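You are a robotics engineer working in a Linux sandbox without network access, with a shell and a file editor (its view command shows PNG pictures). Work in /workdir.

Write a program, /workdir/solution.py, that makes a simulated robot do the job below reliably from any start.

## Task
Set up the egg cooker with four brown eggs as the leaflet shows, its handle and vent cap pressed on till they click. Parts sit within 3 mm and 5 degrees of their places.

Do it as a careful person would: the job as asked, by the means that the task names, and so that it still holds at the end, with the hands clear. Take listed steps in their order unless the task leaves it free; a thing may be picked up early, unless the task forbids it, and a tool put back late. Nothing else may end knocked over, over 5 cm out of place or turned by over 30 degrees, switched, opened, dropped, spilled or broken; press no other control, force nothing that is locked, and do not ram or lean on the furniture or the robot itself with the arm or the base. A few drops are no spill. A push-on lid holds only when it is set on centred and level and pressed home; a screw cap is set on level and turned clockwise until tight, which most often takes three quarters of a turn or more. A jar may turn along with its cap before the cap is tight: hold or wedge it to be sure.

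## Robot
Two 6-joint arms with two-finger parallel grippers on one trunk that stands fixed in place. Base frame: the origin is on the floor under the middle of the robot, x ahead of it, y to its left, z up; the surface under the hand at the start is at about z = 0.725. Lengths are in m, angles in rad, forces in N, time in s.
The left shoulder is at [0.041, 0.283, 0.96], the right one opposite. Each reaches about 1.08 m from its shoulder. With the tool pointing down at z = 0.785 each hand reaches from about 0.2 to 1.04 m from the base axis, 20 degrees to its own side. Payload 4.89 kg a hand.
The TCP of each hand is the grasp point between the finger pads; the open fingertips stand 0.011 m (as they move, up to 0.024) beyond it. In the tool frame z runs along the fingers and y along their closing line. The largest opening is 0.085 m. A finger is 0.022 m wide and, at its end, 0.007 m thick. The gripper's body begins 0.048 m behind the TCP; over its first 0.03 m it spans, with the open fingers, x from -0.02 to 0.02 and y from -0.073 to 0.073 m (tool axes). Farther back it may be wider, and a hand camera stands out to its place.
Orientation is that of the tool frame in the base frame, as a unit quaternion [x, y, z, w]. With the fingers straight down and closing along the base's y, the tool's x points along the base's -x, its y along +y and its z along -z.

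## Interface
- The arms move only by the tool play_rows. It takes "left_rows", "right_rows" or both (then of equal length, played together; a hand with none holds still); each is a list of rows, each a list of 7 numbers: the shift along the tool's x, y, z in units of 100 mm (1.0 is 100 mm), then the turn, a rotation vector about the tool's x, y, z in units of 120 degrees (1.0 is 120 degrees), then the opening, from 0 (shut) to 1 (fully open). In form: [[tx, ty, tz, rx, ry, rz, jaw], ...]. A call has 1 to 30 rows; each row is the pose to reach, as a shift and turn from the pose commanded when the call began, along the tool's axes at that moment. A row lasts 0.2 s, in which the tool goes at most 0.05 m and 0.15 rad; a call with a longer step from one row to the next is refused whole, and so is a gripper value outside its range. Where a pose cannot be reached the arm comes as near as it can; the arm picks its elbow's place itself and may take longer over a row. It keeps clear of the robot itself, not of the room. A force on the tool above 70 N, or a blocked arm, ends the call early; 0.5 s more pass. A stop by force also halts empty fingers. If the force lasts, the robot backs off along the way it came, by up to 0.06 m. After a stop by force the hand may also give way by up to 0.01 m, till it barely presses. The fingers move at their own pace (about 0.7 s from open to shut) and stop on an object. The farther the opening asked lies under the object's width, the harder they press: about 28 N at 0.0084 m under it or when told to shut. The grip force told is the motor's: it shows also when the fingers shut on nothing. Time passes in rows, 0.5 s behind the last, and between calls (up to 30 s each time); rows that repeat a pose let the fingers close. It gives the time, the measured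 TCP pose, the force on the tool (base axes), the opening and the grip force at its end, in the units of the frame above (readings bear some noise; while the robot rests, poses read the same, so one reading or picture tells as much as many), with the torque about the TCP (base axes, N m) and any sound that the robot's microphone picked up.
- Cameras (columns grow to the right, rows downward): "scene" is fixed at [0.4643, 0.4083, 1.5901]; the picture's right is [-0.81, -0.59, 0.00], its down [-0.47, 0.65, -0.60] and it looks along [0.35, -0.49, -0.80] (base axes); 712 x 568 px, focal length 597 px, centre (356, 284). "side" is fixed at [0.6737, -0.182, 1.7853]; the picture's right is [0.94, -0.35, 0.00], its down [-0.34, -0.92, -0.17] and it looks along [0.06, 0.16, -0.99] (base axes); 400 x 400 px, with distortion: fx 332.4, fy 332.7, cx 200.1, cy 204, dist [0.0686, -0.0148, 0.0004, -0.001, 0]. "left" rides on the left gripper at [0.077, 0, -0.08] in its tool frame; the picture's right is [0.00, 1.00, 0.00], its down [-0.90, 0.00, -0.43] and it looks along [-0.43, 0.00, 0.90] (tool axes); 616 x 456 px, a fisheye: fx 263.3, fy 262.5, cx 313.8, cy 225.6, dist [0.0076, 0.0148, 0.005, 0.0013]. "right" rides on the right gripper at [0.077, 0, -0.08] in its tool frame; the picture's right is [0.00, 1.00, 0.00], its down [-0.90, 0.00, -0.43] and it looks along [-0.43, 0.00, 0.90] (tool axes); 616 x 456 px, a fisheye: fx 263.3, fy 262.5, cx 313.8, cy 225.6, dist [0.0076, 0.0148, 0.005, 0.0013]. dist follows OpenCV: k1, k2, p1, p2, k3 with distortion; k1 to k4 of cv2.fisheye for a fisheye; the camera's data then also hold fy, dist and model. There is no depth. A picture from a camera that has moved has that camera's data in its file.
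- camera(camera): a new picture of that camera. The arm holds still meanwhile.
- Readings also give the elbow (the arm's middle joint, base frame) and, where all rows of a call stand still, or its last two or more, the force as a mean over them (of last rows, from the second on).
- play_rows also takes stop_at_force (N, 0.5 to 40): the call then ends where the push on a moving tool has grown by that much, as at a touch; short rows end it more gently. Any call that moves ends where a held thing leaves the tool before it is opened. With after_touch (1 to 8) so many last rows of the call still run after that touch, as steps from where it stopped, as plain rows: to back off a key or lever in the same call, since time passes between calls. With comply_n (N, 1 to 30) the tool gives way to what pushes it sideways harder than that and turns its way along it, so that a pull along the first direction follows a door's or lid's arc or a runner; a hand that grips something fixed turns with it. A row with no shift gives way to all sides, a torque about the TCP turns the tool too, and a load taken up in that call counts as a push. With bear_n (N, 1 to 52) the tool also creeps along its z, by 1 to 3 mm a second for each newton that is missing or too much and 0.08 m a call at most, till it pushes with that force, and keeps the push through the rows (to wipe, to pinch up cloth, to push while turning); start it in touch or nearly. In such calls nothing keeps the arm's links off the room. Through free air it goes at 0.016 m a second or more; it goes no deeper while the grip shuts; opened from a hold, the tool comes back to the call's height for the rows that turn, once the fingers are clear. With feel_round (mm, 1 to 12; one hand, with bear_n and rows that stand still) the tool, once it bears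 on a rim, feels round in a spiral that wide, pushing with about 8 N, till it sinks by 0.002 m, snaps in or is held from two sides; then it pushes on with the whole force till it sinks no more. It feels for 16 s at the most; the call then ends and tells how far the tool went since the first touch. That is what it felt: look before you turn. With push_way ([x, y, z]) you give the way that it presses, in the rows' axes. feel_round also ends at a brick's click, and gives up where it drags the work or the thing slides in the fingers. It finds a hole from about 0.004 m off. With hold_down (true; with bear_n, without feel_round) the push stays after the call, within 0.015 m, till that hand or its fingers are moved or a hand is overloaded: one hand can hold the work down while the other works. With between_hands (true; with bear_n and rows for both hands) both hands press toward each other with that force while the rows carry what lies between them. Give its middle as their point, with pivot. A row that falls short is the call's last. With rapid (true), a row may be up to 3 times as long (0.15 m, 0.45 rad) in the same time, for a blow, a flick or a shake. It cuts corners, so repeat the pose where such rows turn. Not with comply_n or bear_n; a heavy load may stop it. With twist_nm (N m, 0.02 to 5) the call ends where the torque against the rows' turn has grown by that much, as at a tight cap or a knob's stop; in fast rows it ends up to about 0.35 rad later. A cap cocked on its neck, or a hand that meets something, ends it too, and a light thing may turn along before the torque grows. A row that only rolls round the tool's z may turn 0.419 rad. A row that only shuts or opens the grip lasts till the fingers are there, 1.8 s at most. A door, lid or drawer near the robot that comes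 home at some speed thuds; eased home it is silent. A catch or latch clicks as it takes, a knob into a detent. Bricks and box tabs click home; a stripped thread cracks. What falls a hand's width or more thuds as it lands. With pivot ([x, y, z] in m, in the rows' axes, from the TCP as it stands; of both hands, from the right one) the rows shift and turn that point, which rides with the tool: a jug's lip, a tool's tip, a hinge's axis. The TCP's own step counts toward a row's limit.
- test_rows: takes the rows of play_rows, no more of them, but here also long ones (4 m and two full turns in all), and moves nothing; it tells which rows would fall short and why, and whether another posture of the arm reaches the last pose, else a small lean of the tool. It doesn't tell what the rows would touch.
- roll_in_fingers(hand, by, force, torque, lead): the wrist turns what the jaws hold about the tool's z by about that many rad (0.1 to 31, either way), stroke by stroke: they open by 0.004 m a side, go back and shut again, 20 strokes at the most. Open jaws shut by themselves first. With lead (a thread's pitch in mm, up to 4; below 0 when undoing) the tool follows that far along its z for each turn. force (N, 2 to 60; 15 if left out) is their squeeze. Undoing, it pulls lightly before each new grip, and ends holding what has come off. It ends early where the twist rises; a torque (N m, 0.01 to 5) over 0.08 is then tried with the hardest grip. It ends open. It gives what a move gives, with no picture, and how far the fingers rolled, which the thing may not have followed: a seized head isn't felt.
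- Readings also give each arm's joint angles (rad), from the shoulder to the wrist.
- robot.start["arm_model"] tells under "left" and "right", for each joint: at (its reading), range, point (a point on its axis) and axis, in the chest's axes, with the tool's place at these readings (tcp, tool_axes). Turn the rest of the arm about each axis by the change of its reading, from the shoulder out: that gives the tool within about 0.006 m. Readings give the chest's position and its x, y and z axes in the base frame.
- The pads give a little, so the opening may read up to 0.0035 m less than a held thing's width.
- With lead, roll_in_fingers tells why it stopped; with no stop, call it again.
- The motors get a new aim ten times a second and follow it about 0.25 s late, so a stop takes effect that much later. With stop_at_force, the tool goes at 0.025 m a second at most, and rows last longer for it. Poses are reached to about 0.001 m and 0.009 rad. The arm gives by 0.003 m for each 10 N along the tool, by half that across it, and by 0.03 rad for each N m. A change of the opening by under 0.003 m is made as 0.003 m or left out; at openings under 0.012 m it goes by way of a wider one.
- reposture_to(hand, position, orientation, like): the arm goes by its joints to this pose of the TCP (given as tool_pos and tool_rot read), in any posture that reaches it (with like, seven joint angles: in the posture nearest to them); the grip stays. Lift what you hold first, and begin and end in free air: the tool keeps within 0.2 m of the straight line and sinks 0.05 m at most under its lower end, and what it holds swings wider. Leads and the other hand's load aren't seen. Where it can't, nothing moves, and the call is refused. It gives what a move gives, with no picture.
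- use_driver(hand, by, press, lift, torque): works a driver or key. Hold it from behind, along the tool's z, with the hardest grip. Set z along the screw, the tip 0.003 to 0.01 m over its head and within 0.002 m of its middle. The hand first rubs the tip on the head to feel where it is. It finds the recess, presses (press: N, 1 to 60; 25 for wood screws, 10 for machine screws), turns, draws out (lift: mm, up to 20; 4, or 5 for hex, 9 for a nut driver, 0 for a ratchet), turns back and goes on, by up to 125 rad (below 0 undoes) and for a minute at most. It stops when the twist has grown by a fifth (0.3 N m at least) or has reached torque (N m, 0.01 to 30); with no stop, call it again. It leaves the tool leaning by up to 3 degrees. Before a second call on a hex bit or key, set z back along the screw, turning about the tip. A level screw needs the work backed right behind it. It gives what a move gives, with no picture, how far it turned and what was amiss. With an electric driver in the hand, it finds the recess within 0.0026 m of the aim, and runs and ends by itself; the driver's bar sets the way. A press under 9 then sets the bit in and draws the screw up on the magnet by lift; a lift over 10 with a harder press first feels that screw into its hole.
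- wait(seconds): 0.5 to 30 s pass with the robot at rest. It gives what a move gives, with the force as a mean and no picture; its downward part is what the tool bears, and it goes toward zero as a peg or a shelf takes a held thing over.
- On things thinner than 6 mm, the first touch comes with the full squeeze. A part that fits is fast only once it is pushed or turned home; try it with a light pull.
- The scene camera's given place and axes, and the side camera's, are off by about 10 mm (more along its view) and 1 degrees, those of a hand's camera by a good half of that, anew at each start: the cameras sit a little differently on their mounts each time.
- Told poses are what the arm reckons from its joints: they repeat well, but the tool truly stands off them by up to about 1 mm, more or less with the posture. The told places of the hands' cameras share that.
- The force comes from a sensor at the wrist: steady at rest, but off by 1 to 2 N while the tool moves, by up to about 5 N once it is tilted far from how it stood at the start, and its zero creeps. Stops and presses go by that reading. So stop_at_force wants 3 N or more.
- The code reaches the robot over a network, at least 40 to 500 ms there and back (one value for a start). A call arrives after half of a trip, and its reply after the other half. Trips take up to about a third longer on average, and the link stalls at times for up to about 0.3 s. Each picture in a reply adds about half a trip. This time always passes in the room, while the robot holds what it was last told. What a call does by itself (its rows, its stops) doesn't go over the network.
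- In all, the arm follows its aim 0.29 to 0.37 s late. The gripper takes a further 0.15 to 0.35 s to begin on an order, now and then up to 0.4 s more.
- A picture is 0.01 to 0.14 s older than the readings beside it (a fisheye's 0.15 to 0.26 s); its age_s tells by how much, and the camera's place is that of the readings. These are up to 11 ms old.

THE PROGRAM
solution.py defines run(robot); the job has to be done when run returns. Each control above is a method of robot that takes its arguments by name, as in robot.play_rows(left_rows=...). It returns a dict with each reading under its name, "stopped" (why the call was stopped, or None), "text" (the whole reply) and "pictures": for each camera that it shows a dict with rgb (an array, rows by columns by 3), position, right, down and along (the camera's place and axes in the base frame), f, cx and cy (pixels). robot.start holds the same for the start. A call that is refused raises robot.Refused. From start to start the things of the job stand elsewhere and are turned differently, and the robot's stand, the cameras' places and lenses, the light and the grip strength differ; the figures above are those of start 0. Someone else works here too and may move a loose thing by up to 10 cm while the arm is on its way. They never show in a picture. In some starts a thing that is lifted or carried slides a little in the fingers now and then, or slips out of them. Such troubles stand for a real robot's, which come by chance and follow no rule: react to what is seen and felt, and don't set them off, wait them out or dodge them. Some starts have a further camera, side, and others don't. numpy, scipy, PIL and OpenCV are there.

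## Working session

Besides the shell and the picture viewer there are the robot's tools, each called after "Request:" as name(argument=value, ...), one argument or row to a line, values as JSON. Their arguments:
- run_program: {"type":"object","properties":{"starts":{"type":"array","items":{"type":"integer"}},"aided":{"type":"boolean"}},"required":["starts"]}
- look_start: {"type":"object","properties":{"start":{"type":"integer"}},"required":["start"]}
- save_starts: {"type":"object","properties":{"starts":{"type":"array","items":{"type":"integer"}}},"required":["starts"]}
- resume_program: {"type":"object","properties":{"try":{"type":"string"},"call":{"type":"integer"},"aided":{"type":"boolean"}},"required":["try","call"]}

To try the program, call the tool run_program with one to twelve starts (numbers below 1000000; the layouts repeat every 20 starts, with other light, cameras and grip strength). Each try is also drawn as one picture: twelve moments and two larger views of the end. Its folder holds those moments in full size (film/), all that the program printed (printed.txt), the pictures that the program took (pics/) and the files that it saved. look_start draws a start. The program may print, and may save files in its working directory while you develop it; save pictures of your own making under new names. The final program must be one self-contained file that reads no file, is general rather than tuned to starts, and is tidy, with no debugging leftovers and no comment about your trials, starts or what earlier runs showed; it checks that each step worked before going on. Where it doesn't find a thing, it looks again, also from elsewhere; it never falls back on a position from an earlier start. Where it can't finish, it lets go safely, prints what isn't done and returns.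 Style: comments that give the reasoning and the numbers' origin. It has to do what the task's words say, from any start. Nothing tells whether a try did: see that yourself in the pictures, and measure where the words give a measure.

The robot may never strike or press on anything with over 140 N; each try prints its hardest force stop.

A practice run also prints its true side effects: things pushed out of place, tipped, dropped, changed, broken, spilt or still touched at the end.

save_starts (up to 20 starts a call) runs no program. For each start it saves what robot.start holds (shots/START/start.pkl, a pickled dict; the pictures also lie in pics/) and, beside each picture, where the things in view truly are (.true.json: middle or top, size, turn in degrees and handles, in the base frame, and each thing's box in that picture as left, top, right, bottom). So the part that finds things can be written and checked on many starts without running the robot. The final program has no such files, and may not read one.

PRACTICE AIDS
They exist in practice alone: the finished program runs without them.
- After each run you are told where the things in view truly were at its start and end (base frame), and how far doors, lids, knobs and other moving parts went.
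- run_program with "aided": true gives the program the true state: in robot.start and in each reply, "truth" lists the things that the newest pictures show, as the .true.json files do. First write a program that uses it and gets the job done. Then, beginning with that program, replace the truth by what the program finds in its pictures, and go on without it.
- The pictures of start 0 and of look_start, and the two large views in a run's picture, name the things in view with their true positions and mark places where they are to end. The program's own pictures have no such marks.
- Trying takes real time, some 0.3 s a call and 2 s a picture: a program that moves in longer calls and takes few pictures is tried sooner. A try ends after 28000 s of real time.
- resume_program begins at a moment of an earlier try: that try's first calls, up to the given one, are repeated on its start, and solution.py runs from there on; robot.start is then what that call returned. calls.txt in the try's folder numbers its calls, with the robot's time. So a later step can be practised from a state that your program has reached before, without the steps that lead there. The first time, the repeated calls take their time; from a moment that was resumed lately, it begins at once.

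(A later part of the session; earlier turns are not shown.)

```bash
cd /workdir; ls; cat mk.sh; cat src/a_view.py
```

```text
ba.py
cal1.py
cal2.py
dev.py
ex1.py
ex2.py
ex3.py
ex4.py
ex5.py
exhead.py
lib0.py
mk.sh
mont.py
o1.txt
o2.txt
pics
pp.sh
rect.py
runs
rz.py
shapes.py
shots
show.py
slides.py
solution.py
src
start0
t1.py
t2.py
t3.py
t4.py
t5.py
t6.py
t7.py
t8.py
t9.py
v
zdev.py
#!/bin/bash
cat src/[a-e]_*.py $@ > solution.py && python3 -c "import ast;ast.parse(open('solution.py').read())" && wc -l solution.py
import cv2
import numpy as np
from scipy import ndimage
from scipy.optimize import least_squares
from scipy.spatial.transform import Rotation

MM = 1e-3
DEG = np.pi / 180
UP = np.array([0.0, 0.0, 1.0])


# ---------------------------------------------------------------- geometry

def unit(v):
    return v / np.maximum(np.linalg.norm(v, axis=-1, keepdims=True), 1e-12)


def turn(rotvec):
    return Rotation.from_rotvec(rotvec).as_matrix()


def heading(azimuth):
    return np.array([np.cos(azimuth), np.sin(azimuth), 0.0])


def wrap(angle, period=2 * np.pi):
    return (angle + period / 2) % period - period / 2


def swing(a, b):
    """The shortest turn that takes direction a to direction b."""
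    normal = np.cross(a, b)
    return turn(unit(normal) * np.arctan2(np.linalg.norm(normal), a @ b))


def apart(p, q):
    """Distance of two points as seen from above."""
    return float(np.hypot(p[0] - q[0], p[1] - q[1]))


class Pose:
    """Place and turn of a frame. A part's frame has its origin at the foot of its axis."""

    def __init__(self, p, R=np.eye(3)):
        self.p, self.R = np.array(p, float), np.array(R, float)

    def __call__(self, points):
        return np.asarray(points) @ self.R.T + self.p

    def __matmul__(self, other):
        return Pose(self(other.p), self.R @ other.R)

    def inverse(self):
        return Pose(-self.p @ self.R, self.R.T)

    def at(self, height):
        return self.p + height * self.axis

    def shifted(self, shift):
        return Pose(self.p + shift, self.R)

    def moved(self, step, pivot):
        """Shifted by step[:3] and turned by the rotation vector step[3:] about pivot."""
        R = turn(step[3:])
        return Pose(pivot + R @ (self.p - pivot) + step[:3], R @ self.R)

    @property
    def axis(self):
        return self.R[:, 2]

    @property
    def tilt(self):
        return float(np.arccos(np.clip(self.R[2, 2], -1, 1)))

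    @property
    def yaw(self):
        return float(np.arctan2(self.R[1, 0], self.R[0, 0]))


# ---------------------------------------------------------------- pictures

def camera_axes(picture):
    """The camera's told axes as the columns of a proper rotation."""
    told = np.array([picture['right'], picture['down'], picture['along']], float)
    return Rotation.from_matrix(told.T).as_matrix()


def finger_reach(gap):
    """How far the fingertips stand beyond the TCP at an opening (measured by touching the table)."""
    return np.interp(gap / MM, [0, 17, 32, 43, 52, 65, 85], [24, 24, 23.3, 22, 20.7, 17.7, 11]) * MM


def sample(image, uv):
    """Bilinear lookup of an image at an array of pixel places."""
    flat = uv.reshape(-1, 2).astype(np.float32)
    width = 4096  # cv2.remap takes no more than 32767 rows or columns
    grid = np.zeros((-(-len(flat) // width) * width, 2), np.float32)
    grid[:len(flat)] = flat
    out = cv2.remap(image, grid.reshape(-1, width, 2), None, cv2.INTER_LINEAR, borderMode=cv2.BORDER_REPLICATE)
    return out.reshape(len(grid), -1)[:len(flat)].reshape(uv.shape[:-1] + image.shape[2:])


class View:
    """A picture of a hand's fisheye camera, with the pose and opening that the tool had."""

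    def __init__(self, picture, tool, mount, gap):
        self.picture, self.tool, self.gap = picture, tool, gap
        self.camera = tool @ mount
        # In logarithms a step across an edge hardly depends on exposure or colour cast;
        # the 16 keeps the grain of dark places from blowing up.
        self.log = np.log(cv2.GaussianBlur(picture['rgb'].astype(np.float32), (0, 0), 0.6) + 16)

    def project(self, points, camera=None):
        camera, pic = camera or self.camera, self.picture
        q = (points - camera.p) @ camera.R
        radius = np.maximum(np.hypot(q[..., 0], q[..., 1]), 1e-12)
        angle = np.arctan2(radius, q[..., 2])
        k, a2 = pic['dist'], angle * angle
        scale = angle * (1 + a2 * (k[0] + a2 * (k[1] + a2 * (k[2] + a2 * k[3])))) / radius
        return np.stack([pic['cx'] + pic['f'] * q[..., 0] * scale, pic['cy'] + pic['fy'] * q[..., 1] * scale], -1)

    def in_frame(self, uv):
        """True where a pixel lies inside the picture and inside the fisheye's image circle."""
        rows, columns = self.log.shape[:2]
        off_centre = np.hypot(uv[..., 0] - self.picture['cx'], uv[..., 1] - self.picture['cy'])
        return (uv[..., 1] > 4) & (uv[..., 1] < rows - 5) & (off_centre < columns / 2 - 14)

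    def behind_gripper(self, points):
        """True where the line of sight to a point passes through the fingers or the gripper's body."""
        to_tool = self.tool.inverse()
        eye = to_tool(self.camera.p)
        ray = to_tool(points) - eye
        ray = np.where(np.abs(ray) < 1e-9, 1e-9, ray)
        half, tip = self.gap / 2, finger_reach(self.gap)
        # Boxes round pad, finger and body: sizes from the task's text, with 1 to 2 mm to spare.
        boxes = [((-0.0125, half - 0.001, tip - 0.045), (0.0125, half + 0.012, tip + 0.001)),
                 ((-0.020, half - 0.003, tip - 0.075), (0.020, half + 0.022, tip - 0.030)),
                 ((-0.022, half, tip - 0.090), (0.022, 0.075, tip - 0.050)),
                 ((-0.022, 0.0, -0.15), (0.022, 0.075, -0.046))]
        hidden = np.zeros(ray.shape[:-1], bool)
        for low, high in boxes:
            for mirror in (np.array([1, 1, 1]), np.array([1, -1, 1])):
                a, b = (low * mirror - eye) / ray, (high * mirror - eye) / ray
                enter, leave = np.minimum(a, b).max(-1), np.maximum(a, b).min(-1)
                hidden |= (enter < leave) & (enter < 1) & (leave > 0)
        return hidden

    def sees(self, points):
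        return self.in_frame(self.project(points)) & ~self.behind_gripper(points)

    def clear_map(self, every):
        """1 at every so-manieth pixel that shows the room rather than the gripper or the black border."""
        pic = self.picture
        v, u = np.mgrid[:self.log.shape[0]:every, :self.log.shape[1]:every]
        x, y = (u - pic['cx']) / pic['f'], (v - pic['cy']) / pic['fy']
        angle = np.hypot(x, y)  # near enough for a mask: the distortion is under 3 %
        rays = np.stack([x * np.sinc(angle / np.pi), y * np.sinc(angle / np.pi), np.cos(angle)], -1)
        return cv2.erode(self.sees(self.camera(rays)).astype(np.float32), np.ones((3, 3)))


# ---------------------------------------------------------------- dots

# The rack's plate has four rows of dark steam holes, the cap's top a ring of twelve; measured in pictures.
DOT_HEIGHT = 4.3 * MM
DOTS = np.array([r * MM * heading(k * np.pi / 2) + DOT_HEIGHT * UP for k in range(4) for r in (20, 44, 54, 64)])
VENT_RING, VENT_HEIGHT = 7 * MM, 24.4 * MM


def greenness(log):
    return log[..., 1] - 0.8 * log[..., 0] - 0.2 * log[..., 2]


def dark_spots(view, plane, half, radius):
    """Round dark spots of that radius on green, within a square of a plane, as complex numbers in that plane."""
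    pitch = radius / 4.4
    ticks = np.arange(-half, half, pitch)
    grid = plane(np.stack([*np.meshgrid(ticks, ticks), np.zeros((len(ticks),) * 2)], -1))
    flat = sample(view.log, view.project(grid))
    green = np.ascontiguousarray(flat[..., 1])
    # Difference of Gaussians matched to the spots' radius of 4.4 cells.
    dark = cv2.GaussianBlur(green, (0, 0), 4.5) - cv2.GaussianBlur(green, (0, 0), 2.5)
    peaks = (dark == ndimage.maximum_filter(dark, 9)) & (dark > 0.035)
    peaks &= cv2.GaussianBlur(greenness(flat), (0, 0), 7) > 0.08
    peaks[:2] = peaks[-2:] = peaks[:, :2] = peaks[:, -2:] = False
    spots = []
    for row, column in zip(*np.nonzero(peaks)):
        d = dark[row - 2:row + 3:2, column - 2:column + 3:2].astype(float)
        mixed = (d[0, 0] + d[2, 2] - d[0, 2] - d[2, 0]) / 4
        curve = np.array([[d[1, 0] + d[1, 2] - 2 * d[1, 1], mixed], [mixed, d[0, 1] + d[2, 1] - 2 * d[1, 1]]])
        sharp, blunt = np.linalg.eigvalsh(curve)
        if blunt < sharp / 2.2 < 0 and view.sees(grid[row, column]):
            dx, dy = -np.linalg.solve(curve, [d[1, 2] - d[1, 0], d[2, 1] - d[0, 1]]) * pitch
            spots.append(complex(ticks[column] + dx, ticks[row] + dy))
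    return np.array(spots)


def match_dots(view, guess, reach, least):
    """Finds the rack's dots with its middle within reach of guess.

    Gives the rack's rough pose, the matched model dots and their pixels, or None if under `least` match.
    """
    plane = Pose(guess.at(DOT_HEIGHT), guess.R)
    spots = dark_spots(view, plane, reach + 0.075, 2.2 * MM)
    if len(spots) < least:
        return None
    model = DOTS[:, 0] + 1j * DOTS[:, 1]
    # Trial placings spot = a * dot + b: the guess itself, and any two spots taken as neighbours in a row.
    trials = [(1 + 0j, 0j)]
    for s in spots:
        for t in spots:
            for inner, outer in ((44, 64), (44, 54), (54, 64), (20, 44)):
                a = (t - s) / ((outer - inner) * MM)
                if 0.86 < abs(a) < 1.16:
                    a *= 1j ** -round(np.angle(a) / (np.pi / 2))
                    trials.append((a, s - unit(np.array([(t - s).real, (t - s).imag])) @ [1, 1j] * abs(a) * inner * MM))
    best = None
    for a, b in trials:
        for tolerance in (4 * MM, 3 * MM, 2 * MM):
            distance = np.abs((a * model + b)[:, None] - spots)
            hit = distance.min(1) < tolerance
            found = spots[distance.argmin(1)[hit]]
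            if hit.sum() < 3:
                break
            a, b = np.polyfit(model[hit], found, 1)
        else:
            score = hit.sum() - np.abs(a * model[hit] + b - found).mean() / MM
            if hit.sum() >= least and abs(b) < reach and 0.86 < abs(a) < 1.16 and (best is None or score > best[0]):
                best = score, a, b, hit, found
    if best is None:
        return None
    _, a, b, hit, found = best
    pixels = view.project(plane(np.stack([found.real, found.imag, 0 * found.real], -1)))
    return guess @ Pose([b.real, b.imag, 0], turn(UP * np.angle(a))), DOTS[hit], pixels


def match_vents(view, guess):
    """Like match_dots, for the ring of twelve vents on the cap's top; guess has to be good to about 2 mm."""
    plane = Pose(guess.at(VENT_HEIGHT), guess.R)
    spots = dark_spots(view, plane, 2 * VENT_RING, 0.9 * MM)
    middle = 0j
    for tolerance in (3 * MM, 1.2 * MM):
        spots = spots[np.abs(np.abs(spots - middle) - VENT_RING) < tolerance]
        if len(spots) < 8:
            return None
        circle = np.linalg.lstsq(np.c_[2 * spots.real, 2 * spots.imag, np.ones(len(spots))], np.abs(spots) ** 2, rcond=None)
        middle = complex(*circle[0][:2])
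    phase = np.angle(np.sum((spots - middle) ** 12)) / 12
    angles = np.round((np.angle(spots - middle) - phase) / (np.pi / 6)) * np.pi / 6 + phase
    vents = np.array([VENT_RING * heading(angle) + VENT_HEIGHT * UP for angle in angles])
    pixels = view.project(plane(np.stack([spots.real, spots.imag, 0 * spots.real], -1)))
    return guess @ Pose([middle.real, middle.imag, 0]), vents, pixels


def fit_dots(view, match, spread):
    """A part's pose from matched dots; spread holds the prior's six deviations (shifts, then turns)."""
    if match is None:
        return None
    rough, dots, pixels = match
    pivot = rough.at(dots[0, 2])

    def misfit(x):
        pose = rough.moved(x * spread, pivot)
        return np.r_[(view.project(pose(dots)) - pixels).ravel() / 0.25, x]  # 0.25 px: noise of a dot's middle

    x = least_squares(misfit, np.zeros(6), loss='soft_l1').x
    return rough.moved(x * spread, pivot) if np.median(np.abs(misfit(x)[:-6])) < 3 else None


def calibrate(views, mount, rack):
    """The camera's true mount, from views of the resting rack that were taken with different turns of the hand.

    Turning the hand about its axis doesn't tell the camera's height; that follows from the rack's known height.
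    Gives the mount and the rack's pose, or None if the views don't agree (as when the rack was moved meanwhile).
    """
    matches = [match_dots(view, rack, 0.04, 8) for view in views]
    if any(match is None for match in matches):
        return None
    spread = np.r_[[6 * MM] * 3, [0.7 * DEG] * 3, 0.05, 0.05, 0.2 * MM, 0.1 * DEG, 0.1 * DEG, 0.3]

    def unpack(x):
        return mount.moved((x * spread)[:6], mount.p), rack.moved((x * spread)[6:], rack.p)

    def misfit(x):
        trial_mount, trial_rack = unpack(x)
        errors = [view.project(trial_rack(dots), view.tool @ trial_mount) - pixels
                  for view, (_, dots, pixels) in zip(views, matches)]
        return np.r_[np.concatenate(errors).ravel() / 0.3, x]

    x = least_squares(misfit, np.zeros(12), loss='soft_l1').x
    return unpack(x) if np.percentile(np.abs(misfit(x)[:-12]), 80) < 4 else None
```

```bash
cd /workdir; cat src/b_shape.py
```

```text
# ---------------------------------------------------------------- outlines of round parts

# Weights on the step of log(R, G, B) from just outside an outline to just inside it.
LIGHTER, DARKER = np.full(3, 1 / 3), np.full(3, -1 / 3)
GREENER, BROWNER = np.array([-1.6, 2.0, -0.4]), np.array([1.5, -1.0, -0.5])


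class Piece:
    """A convex piece of a round part, from its profile: (radius, height) in mm. One pair makes a circle."""

    def __init__(self, profile, tint=None, weight=1.0):
        self.profile = np.array(profile, float) * MM
        self.tint, self.weight = tint, weight
        angles = np.arange(96) * 2 * np.pi / 96
        self.surface = np.concatenate([np.c_[r * np.cos(angles), r * np.sin(angles), np.full(96, z)]
                                       for r, z in self.profile])

    def outline(self, eye, spacing):
        """Points, `spacing` rad apart as seen from eye, on the piece's outline, and its direction there."""
        ahead = unit(self.surface.mean(0) - eye)
        across = unit(np.cross(ahead, np.eye(3)[np.argmin(np.abs(ahead))]))
        q = (self.surface - eye) @ np.array([across, np.cross(ahead, across), ahead]).T
        flat = (q[:, :2] / np.maximum(q[:, 2:], 1e-3)).astype(np.float32)
        hull = cv2.convexHull(flat, returnPoints=False)[:, 0]
        ring = self.surface[np.r_[hull, hull[0]]]
        length = np.r_[0, np.cumsum(np.linalg.norm(np.diff(unit(ring - eye), axis=0), axis=1))]
        count = int(np.clip(length[-1] / spacing, 12, 240))

        def along(offset):
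            s = (np.arange(count) + offset) % count * length[-1] / count
            return np.stack([np.interp(s, length, ring[:, k]) for k in range(3)], -1)

        points = along(0)
        ray, chord = unit(points - eye), unit(along(0.3) - eye) - unit(along(-0.3) - eye)
        return points, unit(np.cross(chord, ray))


class Shape:
    """A round part: the pieces whose outlines show, and the solid (radius, height in mm) that hides things."""

    def __init__(self, name, pieces, solid, faint, opaque=True):
        self.name, self.pieces, self.opaque = name, pieces, opaque
        self.faint = faint  # a step in log colour that counts as half an edge
        solid = np.array(solid, float) * MM
        self.height, self.radius = solid[:, 1].max(), solid[:, 0].max()
        self.levels = np.linspace(solid[0, 1], self.height, 1 + int(self.height / MM))
        self.radii = np.interp(self.levels, solid[:, 1], solid[:, 0])

    def hides(self, pose, eye, points, margin):
        """True where the line of sight passes through the part, taken as a stack of discs grown by margin."""
        to_part = pose.inverse()
        eye = to_part(eye)
        ray = to_part(points) - eye
        share = (self.levels - eye[2]) / np.where(np.abs(ray[:, 2:]) < 1e-9, 1e-9, ray[:, 2:])
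        radius = np.hypot(eye[0] + share * ray[:, :1], eye[1] + share * ray[:, 1:2])
        return ((radius < self.radii + margin) & (share > 0) & (share < 0.99)).any(1)

    def outline(self, view, pose, spacing):
        """The outline that view would show: points, outward directions, and each point's piece."""
        eye = pose.inverse()(view.camera.p)
        parts = [piece.outline(eye, spacing / view.picture['f']) for piece in self.pieces]
        points = pose(np.concatenate([part[0] for part in parts]))
        outward = np.concatenate([part[1] for part in parts]) @ pose.R.T
        index = np.concatenate([np.full(len(part[0]), k) for k, part in enumerate(parts)])
        return points, outward, index

    def contrast(self, step, index, plain):
        """How much a step in log colour (inside less outside) looks like this part's edge.

        A step of the wrong tint counts `plain` times its size, as the background can be anything.
        """
        size = np.linalg.norm(step, axis=-1) / np.sqrt(3)
        for k, piece in enumerate(self.pieces):
            if piece.tint is not None:
                mine = index == k
                size[mine] = np.maximum(step[mine] @ piece.tint, plain * size[mine])
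        return size


# The profiles were fitted to calibrated pictures of the parts; the overall sizes agree to about 0.2 mm.
_WALL = [(81.7, 9), (85.4, 50), (85.4, 61), (84.6, 64)]
BASE = Shape('base', [Piece(_WALL, LIGHTER), Piece([(55.7, 40.2)])], _WALL, 0.08, opaque=False)
BASE_RIM = Shape('base', [Piece(_WALL, LIGHTER)], _WALL, 0.08, opaque=False)  # the rack covers the heating plate

_ALONG = -np.cos(np.linspace(0.04, np.pi - 0.04, 40))  # from the pointed end (-1) to the blunt end (1)
_SHELL = np.c_[np.sqrt(1 - _ALONG ** 2) * np.polyval([-1.85, -0.3, 2.66, 21.21], _ALONG), 28.58 * (1 + _ALONG)]
EGG = Shape('egg', [Piece(_SHELL, BROWNER)], _SHELL, 0.06)

_KNOB = [(4.6, 51.8), (9.46, 54.7), (9.46, 65.9), (7.6, 68)]
_COLLAR = [(7, 10), (7, 12.4), (4.45, 17.5)]
HANDLE = Shape('handle', [Piece(_KNOB, BROWNER), Piece([(7.6, 68)], LIGHTER), Piece([(4.45, 12), (4.45, 56)], BROWNER),
                          Piece(_COLLAR, BROWNER)], [(4.5, 0), (4.5, 9.9)] + _COLLAR + _KNOB, 0.04)

_DOME = [(78, 0), (77.4, 45), (76.3, 52), (75.2, 58), (73.3, 64), (70.6, 70), (66.6, 75), (60, 81.7), (52, 86.5),
         (42, 89.4), (30, 90.6)]
_NECK = [(12.5, 90.7), (12.5, 105.6)]
LID = Shape('lid', [Piece(_DOME), Piece(_NECK, None, 2), Piece([(8.1, 105.6)], DARKER, 2)], _DOME + _NECK, 0.03, opaque=False)

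_HEAD = [(16, 10.6), (16, 20.8), (13.1, 24)]
CAP = Shape('cap', [Piece(_HEAD, GREENER), Piece([(13.1, 24)], LIGHTER, 0.4)], [(6.5, 0), (6.5, 10.5)] + _HEAD, 0.05)

# The rack is found by its dots; its outline serves to spot it from afar and to tell what it hides.
RACK = Shape('rack', [Piece([(72, 0), (72, 4)], GREENER)], [(72, 0), (72, 4), (67, 4.1), (67, 24)], 0.08, opaque=False)
# One of the rack's cups, placed by the foot of the egg in it: it hides the egg's lower end.
CUP = Shape('cup', [], [(12.5, -1.4), (21.5, 18.6)], 0)


class Fit:
    """A part's pose; `support` is the share of its visible outline that lies on edges in the pictures."""

    def __init__(self, pose, support, seen):
        self.pose, self.support, self.seen = pose, support, seen


def edge_normals(view, points, outward):
    uv = view.project(points)
    along = view.project(points + 1e-4 * np.cross(outward, unit(points - view.camera.p))) - uv
    normal = unit(along[..., ::-1] * [1, -1])
    return uv, normal * np.sign(np.sum(normal * (view.project(points + 1e-4 * outward) - uv), -1, keepdims=True))


def find_edges(view, shape, pose, window, others):
    """For each visible point of the outline, the best edge across it within about `window` pixels."""
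    points, outward, index = shape.outline(view, pose, 3)
    eye = view.camera.p
    keep = view.sees(points + 0.5 * MM * outward)
    if shape.opaque:
        keep &= ~shape.hides(pose, eye, points, -0.6 * MM)
    for other, other_pose in others:
        keep &= ~other.hides(other_pose, eye, points, 1.5 * MM)
    points, outward, index, seen = points[keep], outward[keep], index[keep], keep.mean()
    if len(points) < 8:
        return None
    uv, normal = edge_normals(view, points, outward)
    offsets = np.arange(-np.ceil(2 * window) - 2, np.ceil(2 * window) + 2.1, 0.5)
    line = uv[:, None] + offsets[:, None] * normal[:, None]
    sideways = (normal[:, ::-1] * [1, -1])[:, None]
    colour = np.mean([np.exp(sample(view.log, line + k * sideways)) for k in (-1.5, 0, 1.5)], 0)
    offsets, inside, outside = offsets[2:-2], colour[:, :-4], colour[:, 4:]
    strength = shape.contrast(np.log(inside / outside), index, 0.25)
    # An edge is placed where the colour itself changes fastest: its logarithm would lean to the dark side.
    slope = np.linalg.norm(inside - outside, axis=-1)
    crest = (slope[:, 1:-1] >= slope[:, :-2]) & (slope[:, 1:-1] > slope[:, 2:])
    merit = (strength / (strength + shape.faint))[:, 1:-1] * crest
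    best = np.argmax(merit * np.exp(-0.5 * (offsets[1:-1] / window) ** 2), 1)
    rows = np.arange(len(best))
    a, b, c = (slope[rows, best + k] for k in range(3))
    miss = offsets[best + 1] + 0.25 * np.clip((c - a) / np.maximum(2 * b - a - c, 1e-6), -1, 1)
    slopes = np.stack([np.sum((view.project(points + 1e-4 * e) - uv) * normal, -1) for e in np.eye(3)], -1) / 1e-4
    return points, slopes, miss, merit[rows, best], index, seen


def fit_outline(views, shape, guess, spread, pivot_height=0.0, others=(), axes=np.eye(3), windows=(5, 3, 2, 1.2, 1)):
    """Moves a part from guess till its outline lies on the pictures' edges.

    spread holds the prior's deviations: three shifts and three turns along `axes`, about the point at
    pivot_height. `others` are (shape, pose) pairs that may hide the part.
    """
    pivot, x = guess.at(pivot_height), np.zeros(6)
    basis = np.kron(np.eye(2), axes) * spread
    weights = np.array([piece.weight for piece in shape.pieces])
    for window in np.repeat(windows, 2):
        step = basis @ x
        found = [find_edges(view, shape, guess.moved(step, pivot), window, others) for view in views]
        found = [edges for edges in found if edges is not None]
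        if not found:
            return Fit(guess, 0.0, 0.0)
        points, slopes, miss, merit, index = (np.concatenate([edges[k] for edges in found]) for k in range(5))
        J = np.c_[slopes, np.cross(points - pivot - step[:3], slopes)] @ basis
        dx = np.zeros(6)
        for _ in range(5):
            # Neighbouring points err together, so each counts as if it were good to 1 px only.
            w = weights[index] * merit ** 2 / (1 + ((miss - J @ dx) / (0.5 * window)) ** 2) ** 2
            dx = np.linalg.solve(J.T @ (w[:, None] * J) + np.eye(6), J.T @ (w * miss) - x)
        x = x + dx
    on_edge = np.clip(2 * merit, 0, 1) * (np.abs(miss - J @ dx) < 1)
    return Fit(guess.moved(basis @ x, pivot), float(np.average(on_edge, weights=weights[index])),
               float(np.mean([edges[5] for edges in found])))


def scan(view, shape, guess, half, count):
    """The `count` likeliest places of a part within half (x, y) of guess, at its height and turn; best first."""
    soft = cv2.GaussianBlur(view.log, (0, 0), 1.2)
    # Scaled to the step that an edge of that blur makes, from outside to inside along +u and +v.
    across, down = (cv2.Sobel(soft, -1, *order, scale=-0.4) for order in ((1, 0), (0, 1)))
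    weights = np.array([piece.weight for piece in shape.pieces])
    clear = view.clear_map(4)
    # The outline changes little within a block, so it is worked out once for each.
    pitch, cells = 2 * MM, 15
    ticks = (np.arange(cells) - cells // 2) * pitch
    shifts = np.stack([*np.meshgrid(ticks, ticks, indexing='ij'), np.zeros((cells, cells))], -1)
    blocks = [np.arange(-n, n + 1) * cells * pitch for n in np.ceil(np.array(half) / (cells * pitch) - 0.5)]
    score = np.zeros((len(blocks[0]), cells, len(blocks[1]), cells))
    for i, x in enumerate(blocks[0]):
        for j, y in enumerate(blocks[1]):
            pose = guess.shifted([x, y, 0])
            if not view.in_frame(view.project(pose.at(shape.height / 2))):
                continue
            points, outward, index = shape.outline(view, pose, 3 if shape.radius < 0.03 else 7)
            if shape.opaque:
                keep = ~shape.hides(pose, view.camera.p, points, -0.6 * MM)
                points, outward, index = points[keep], outward[keep], index[keep]
            normal = edge_normals(view, points, outward)[1][:, None, None]
            uv = view.project(points[:, None, None] + shifts)
            du, dv = sample(across, uv), sample(down, uv)
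            right_way = shape.contrast(du * normal[..., :1] + dv * normal[..., 1:], index, 0.1)
            crosswise = shape.contrast(dv * normal[..., :1] - du * normal[..., 1:], index, 0.1)
            # Grain and print have edges every way; only those that run along the outline count.
            merit = (right_way - crosswise) / (right_way + crosswise + shape.faint)
            score[i, :, j] = np.average(merit * sample(clear, uv / 4), 0, weights[index])
    score = score.reshape(len(blocks[0]) * cells, -1)
    rows, columns = np.nonzero(score == ndimage.maximum_filter(score, 9))
    order = np.argsort(-score[rows, columns])[:count]
    corner = np.array([blocks[0][0], blocks[1][0], 0]) + shifts[0, 0]
    return [(guess.shifted(corner + np.array([rows[k], columns[k], 0]) * pitch), score[rows[k], columns[k]]) for k in order]
```

```bash
cd /workdir; cat src/c_hand.py; cat zdev.py
```

```text
# ---------------------------------------------------------------- hands

class Setback(Exception):
    """An attempt went wrong. The step starts again by looking at how things stand."""


class Unfinished(Exception):
    """The job can't be taken further."""


def pointing_down(yaw=0.0, lean=0.0):
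    """Tool turn with the fingers down; the camera is on the side opposite `yaw`, and lean swings the fingers that way."""
    return turn(UP * yaw) @ turn([0, -lean, 0]) @ np.diag([-1.0, 1, -1])


class Hand:
    """One arm with its gripper and camera, commanded in poses of the base frame."""

    FULL_OPENING = 85 * MM

    def __init__(self, robot, side):
        self.robot, self.side = robot, side
        self.read(robot.start)
        self.aim, self.opening, self.held_gap = self.tool, self.FULL_OPENING, None
        picture = robot.start['pictures'][side]
        self.told_mount = self.mount = self.tool.inverse() @ Pose(picture['position'], camera_axes(picture))
        self.calibrated = False
        chest = Pose(robot.start['chest position'], np.array(robot.start['chest axes']).T)
        self.shoulder = chest(robot.start['arm_model'][side]['point'][0])

    def read(self, reply):
        side = self.side
        self.tool = Pose(reply[side + '_tool_pos'], Rotation.from_quat(reply[side + '_tool_rot']).as_matrix())
        self.gap, self.force = reply[side + '_finger_gap'], np.array(reply[side + '_ft_force'])
        self.reply = reply

    @property
    def yaw(self):
        closing = self.aim.R[:, 1]
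        return float(np.arctan2(-closing[0], closing[1]))

    def within_reach(self, point, radius=0.87):
        """The point, drawn in towards the shoulder if need be. Fingers down, the arm reaches 0.885 m at z = 0.97."""
        shrink = min(1.0, radius / apart(point, self.shoulder))
        return np.r_[self.shoulder[:2] + (np.array(point[:2]) - self.shoulder[:2]) * shrink, point[2]]

    def rows_to(self, goal, step):
        """Rows along the straight way from the commanded pose to goal, within the limits of 50 mm and 0.15 rad."""
        way = self.aim.inverse() @ goal
        twist = Rotation.from_matrix(way.R).as_rotvec()
        count = int(np.ceil(max(1e-6, np.linalg.norm(way.p) / step, np.linalg.norm(twist) / 0.14)))
        whole = np.r_[way.p / 0.1, twist / (120 * DEG)]
        return [[*map(float, whole * k / count), self.opening / self.FULL_OPENING] for k in range(1, count + 1)]

    def can_reach(self, goal):
        if apart(goal.p, self.shoulder) < 0.86:
            return True
        reply = self.robot.test_rows(**{self.side + '_rows': self.rows_to(goal, 4.0)[-1:]})
        return 'every row is in reach' in reply['text']

    def play(self, rows, **options):
        """Plays rows and keeps track of the commanded pose. True if the call was stopped early."""
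        self.read(self.robot.play_rows(**{self.side + '_rows': rows}, **options))
        last = np.array(rows[-1])
        self.aim = self.aim @ Pose(last[:3] * 0.1, turn(last[3:6] * 120 * DEG))
        stopped = bool(self.reply['stopped'])
        # After a stop, a press or a pose out of reach, the robot goes on from where it is. Otherwise the
        # reading is the commanded pose give or take 0.5 mm, and taking in a third of the difference ends any drift.
        error = np.r_[self.tool.p - self.aim.p, Rotation.from_matrix(self.tool.R @ self.aim.R.T).as_rotvec()]
        lost_track = stopped or 'bear_n' in options or np.linalg.norm(error[:3]) > 3 * MM
        self.aim = self.aim.moved(error * (1 if lost_track else 1 / 3), self.aim.p)
        if self.held_gap and ('left the tool' in self.reply['text'] or self.gap < self.held_gap - 2.8 * MM):
            self.held_gap = None
            raise Setback('it slipped out of the fingers')
        return stopped

    def move(self, point=None, R=None, opening=None, step=0.04, guard=None):
        """Goes straight to a pose and lets the arm settle. With a guard (N), True if a touch ended the move."""
        goal = Pose(self.aim.p if point is None else point, self.aim.R if R is None else R)
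        self.opening = self.opening if opening is None else opening
        options = {'stop_at_force': guard} if guard else {}
        while True:
            rows = self.rows_to(goal, step)
            # One more row at the goal: the arm lags by 0.37 s, and a picture may be 0.26 s old.
            if self.play((rows + rows[-1:])[:30], **options):
                if guard:
                    return True
                raise Setback('the hand met something on its way')
            if len(rows) < 30:
                return False

    def rise(self, height, **options):
        if height > self.aim.p[2] + MM:
            self.move([*self.aim.p[:2], height], **options)

    def set_fingers(self, opening):
        self.opening = opening
        self.play(self.rows_to(self.aim, 1.0))

    def let_go(self, opening):
        self.held_gap = None
        self.set_fingers(opening)

    def look(self):
        picture = self.robot.camera(camera=self.side)['pictures'][self.side]
        # The camera's axes are told with one more digit than the tool's quaternion.
        tool = Pose(self.tool.p, camera_axes(picture) @ self.told_mount.R.T)
        return View(picture, tool, self.mount, self.gap)


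# ======== development shim: logs only; the truth is never used for control
import pickle as _pk, traceback as _tb, time as _tm
_T=open('trace.txt','w'); _LOG=[]; _S={'truth':None,'t':0}
_N={'egg':'brown egg','base':'egg cooker base','handle':'rack handle','cap':'steam vent cap','lid':'dome lid','rack':'egg rack'}
def _P(*a): print(f"{_S['t']:6.1f}",*a,file=_T); _T.flush()
def _f(v,n=1): return '['+' '.join(f'{x:.{n}f}' for x in np.ravel(v))+']'
def _ps(p): return 'None' if p is None else f'{_f(p.p*1e3)} lean{_f(p.axis[:2]/DEG)} yaw {p.yaw/DEG:.1f}'
def _tr(name,p):
    if not _S['truth'] or p is None: return ''
    T=[t for t in _S['truth'] if t['name']==_N[name]]
    if not T: return ''
    t=min(T,key=lambda t:np.linalg.norm(np.array(t['centre'])-p.p)); h={'egg':57.2,'base':64,'handle':68,'cap':24,'lid':106,'rack':24}[name]*MM/2
    return f"| err{_f((p.at(h)-t['centre'])*1e3)} ttilt {t['tilt']} tyaw {t['yaw']+90:.0f}"
_print=print
def print(*a,**k):
    if 'file' not in k: _P('PRINT',*a)
    _print(*a,**k)
class _Rob:
    def __init__(s,r): s.r=r; s.start=r.start; s.Refused=r.Refused; s.n=0
    def __getattr__(s,n):
        def f(**k):
            rep=getattr(s.r,n)(**k); s.n+=1
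            if rep.get('truth'): _S['truth']=rep['truth']
            _S['t']=rep.get('time',_S['t']); _S['n']=s.n
            return rep
        return f
def _wrap(o,n,after,before=None):
    f=o[n] if isinstance(o,dict) else o.__dict__[n]; st=isinstance(f,staticmethod); f=f.__func__ if st else f
    def g(*a,**k):
        if before: before(*a,**k)
        r=f(*a,**k); after(r,*a,**k); return r
    if isinstance(o,dict): o[n]=g
    else: setattr(o,n,staticmethod(g) if st else g)
def _look(v,h):
    v.n=len(_LOG); _LOG.append(dict(tag=_S.get('tag',''),side=h.side,pic=v.picture,p=v.tool.p,R=v.tool.R,mount=(h.mount.p,h.mount.R),truth=_S['truth'],gap=h.gap)); _P(f'  look #{v.n} call {_S["n"]}',h.side,_f(v.tool.p*1e3),f'yaw {h.yaw/DEG:.0f}')
_wrap(Hand,'look',_look)
def _pl(h,rows,**o): _S['aim']=h.aim@Pose(np.array(rows[-1][:3])*0.1)
def _play(r,h,rows,**o):
    x=[l[:110] for l in h.reply['text'].split('\n') if l.startswith('heard') or 'out of reach' in l]
    _P('    play',h.side[0],len(rows),_f(h.tool.p*1e3),'e',_f((h.tool.p-_S['aim'].p)*1e3),'F',_f(h.force),f'gap {h.gap*1e3:.1f}',o or '','STOP' if r else '',x or '')
_wrap(Hand,'play',_play,_pl)
G=globals()
_wrap(G,'fit_outline',lambda r,v,s,g,*a,**k:_P('    fit',s.name,[w.n for w in v],f'sup {r.support:.2f} seen {r.seen:.2f}',_ps(r.pose),_tr(s.name,r.pose)))
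_wrap(G,'fit_dots',lambda r,v,m,s:_P('    dots',v.n,m and len(m[1]),_ps(r),_tr('rack' if m and m[1][0,2]<0.01 else 'cap',r)))
_wrap(G,'scan',lambda r,v,s,*a:_P('    scan',s.name,v.n,*[f'{_f(p.p[:2]*1e3,0)}{c:.2f}' for p,c in r[:5]]))
_wrap(G,'calibrate',lambda r,v,m,k:_P('  calib',r and (_f((r[0].p-m.p)*1e3),_ps(r[1]),_tr('rack',r[1]))))
_wrap(G,'button_azimuth',lambda r,v,b:_P('  button',r and f'{wrap(r-np.pi)/DEG:.1f}',_tr('base',b)))
_wrap(Job,'check_hold',lambda r,j,p,v,h:_P('  HOLD',p.name,'KEPT' if r is h else '',_ps(r),_tr(p.name,v.tool@r)))
_wrap(Job,'set_down',lambda r,j,h,p,hd,t,*a,**k:_P('  DOWN',p.name,'off',_f(((h.tool@r).p-t(r)[0])*1e3),'F',_f(h.force)))
_wrap(Job,'see_egg',lambda r,j,h,k:_P('  EGG',k,r and f'tilt {r.tilt/DEG:.1f}',_tr('egg',r)))
_wrap(Job,'rack_errors',lambda r,j,h:_P('  RACKERR',_f(np.array(r)/[MM,MM,DEG,DEG])))
def _st(n):
    def b(j,*a): _S['tag']=n; _P('STEP',n,a,'call',_S.get('n'))
    return b
for _n in ('put_rack','put_handle','put_egg','put_lid','put_cap'): _wrap(Job,_n,lambda *a:None,_st(_n))
_run=run
def run(robot):
    try: _run(_Rob(robot))
    except Exception: _P('CRASH',_tb.format_exc()); _print(_tb.format_exc()[-600:])
    finally:
        _P('END cpu',round(_tm.process_time()),'calls',_S.get('n'))
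        for e in _LOG: e['pic']=dict(e['pic'],rgb=cv2.imencode('.png',e['pic']['rgb'])[1] if _KEEP else None)
        _pk.dump(_LOG,open('log.pkl','wb'))
_KEEP=False
```

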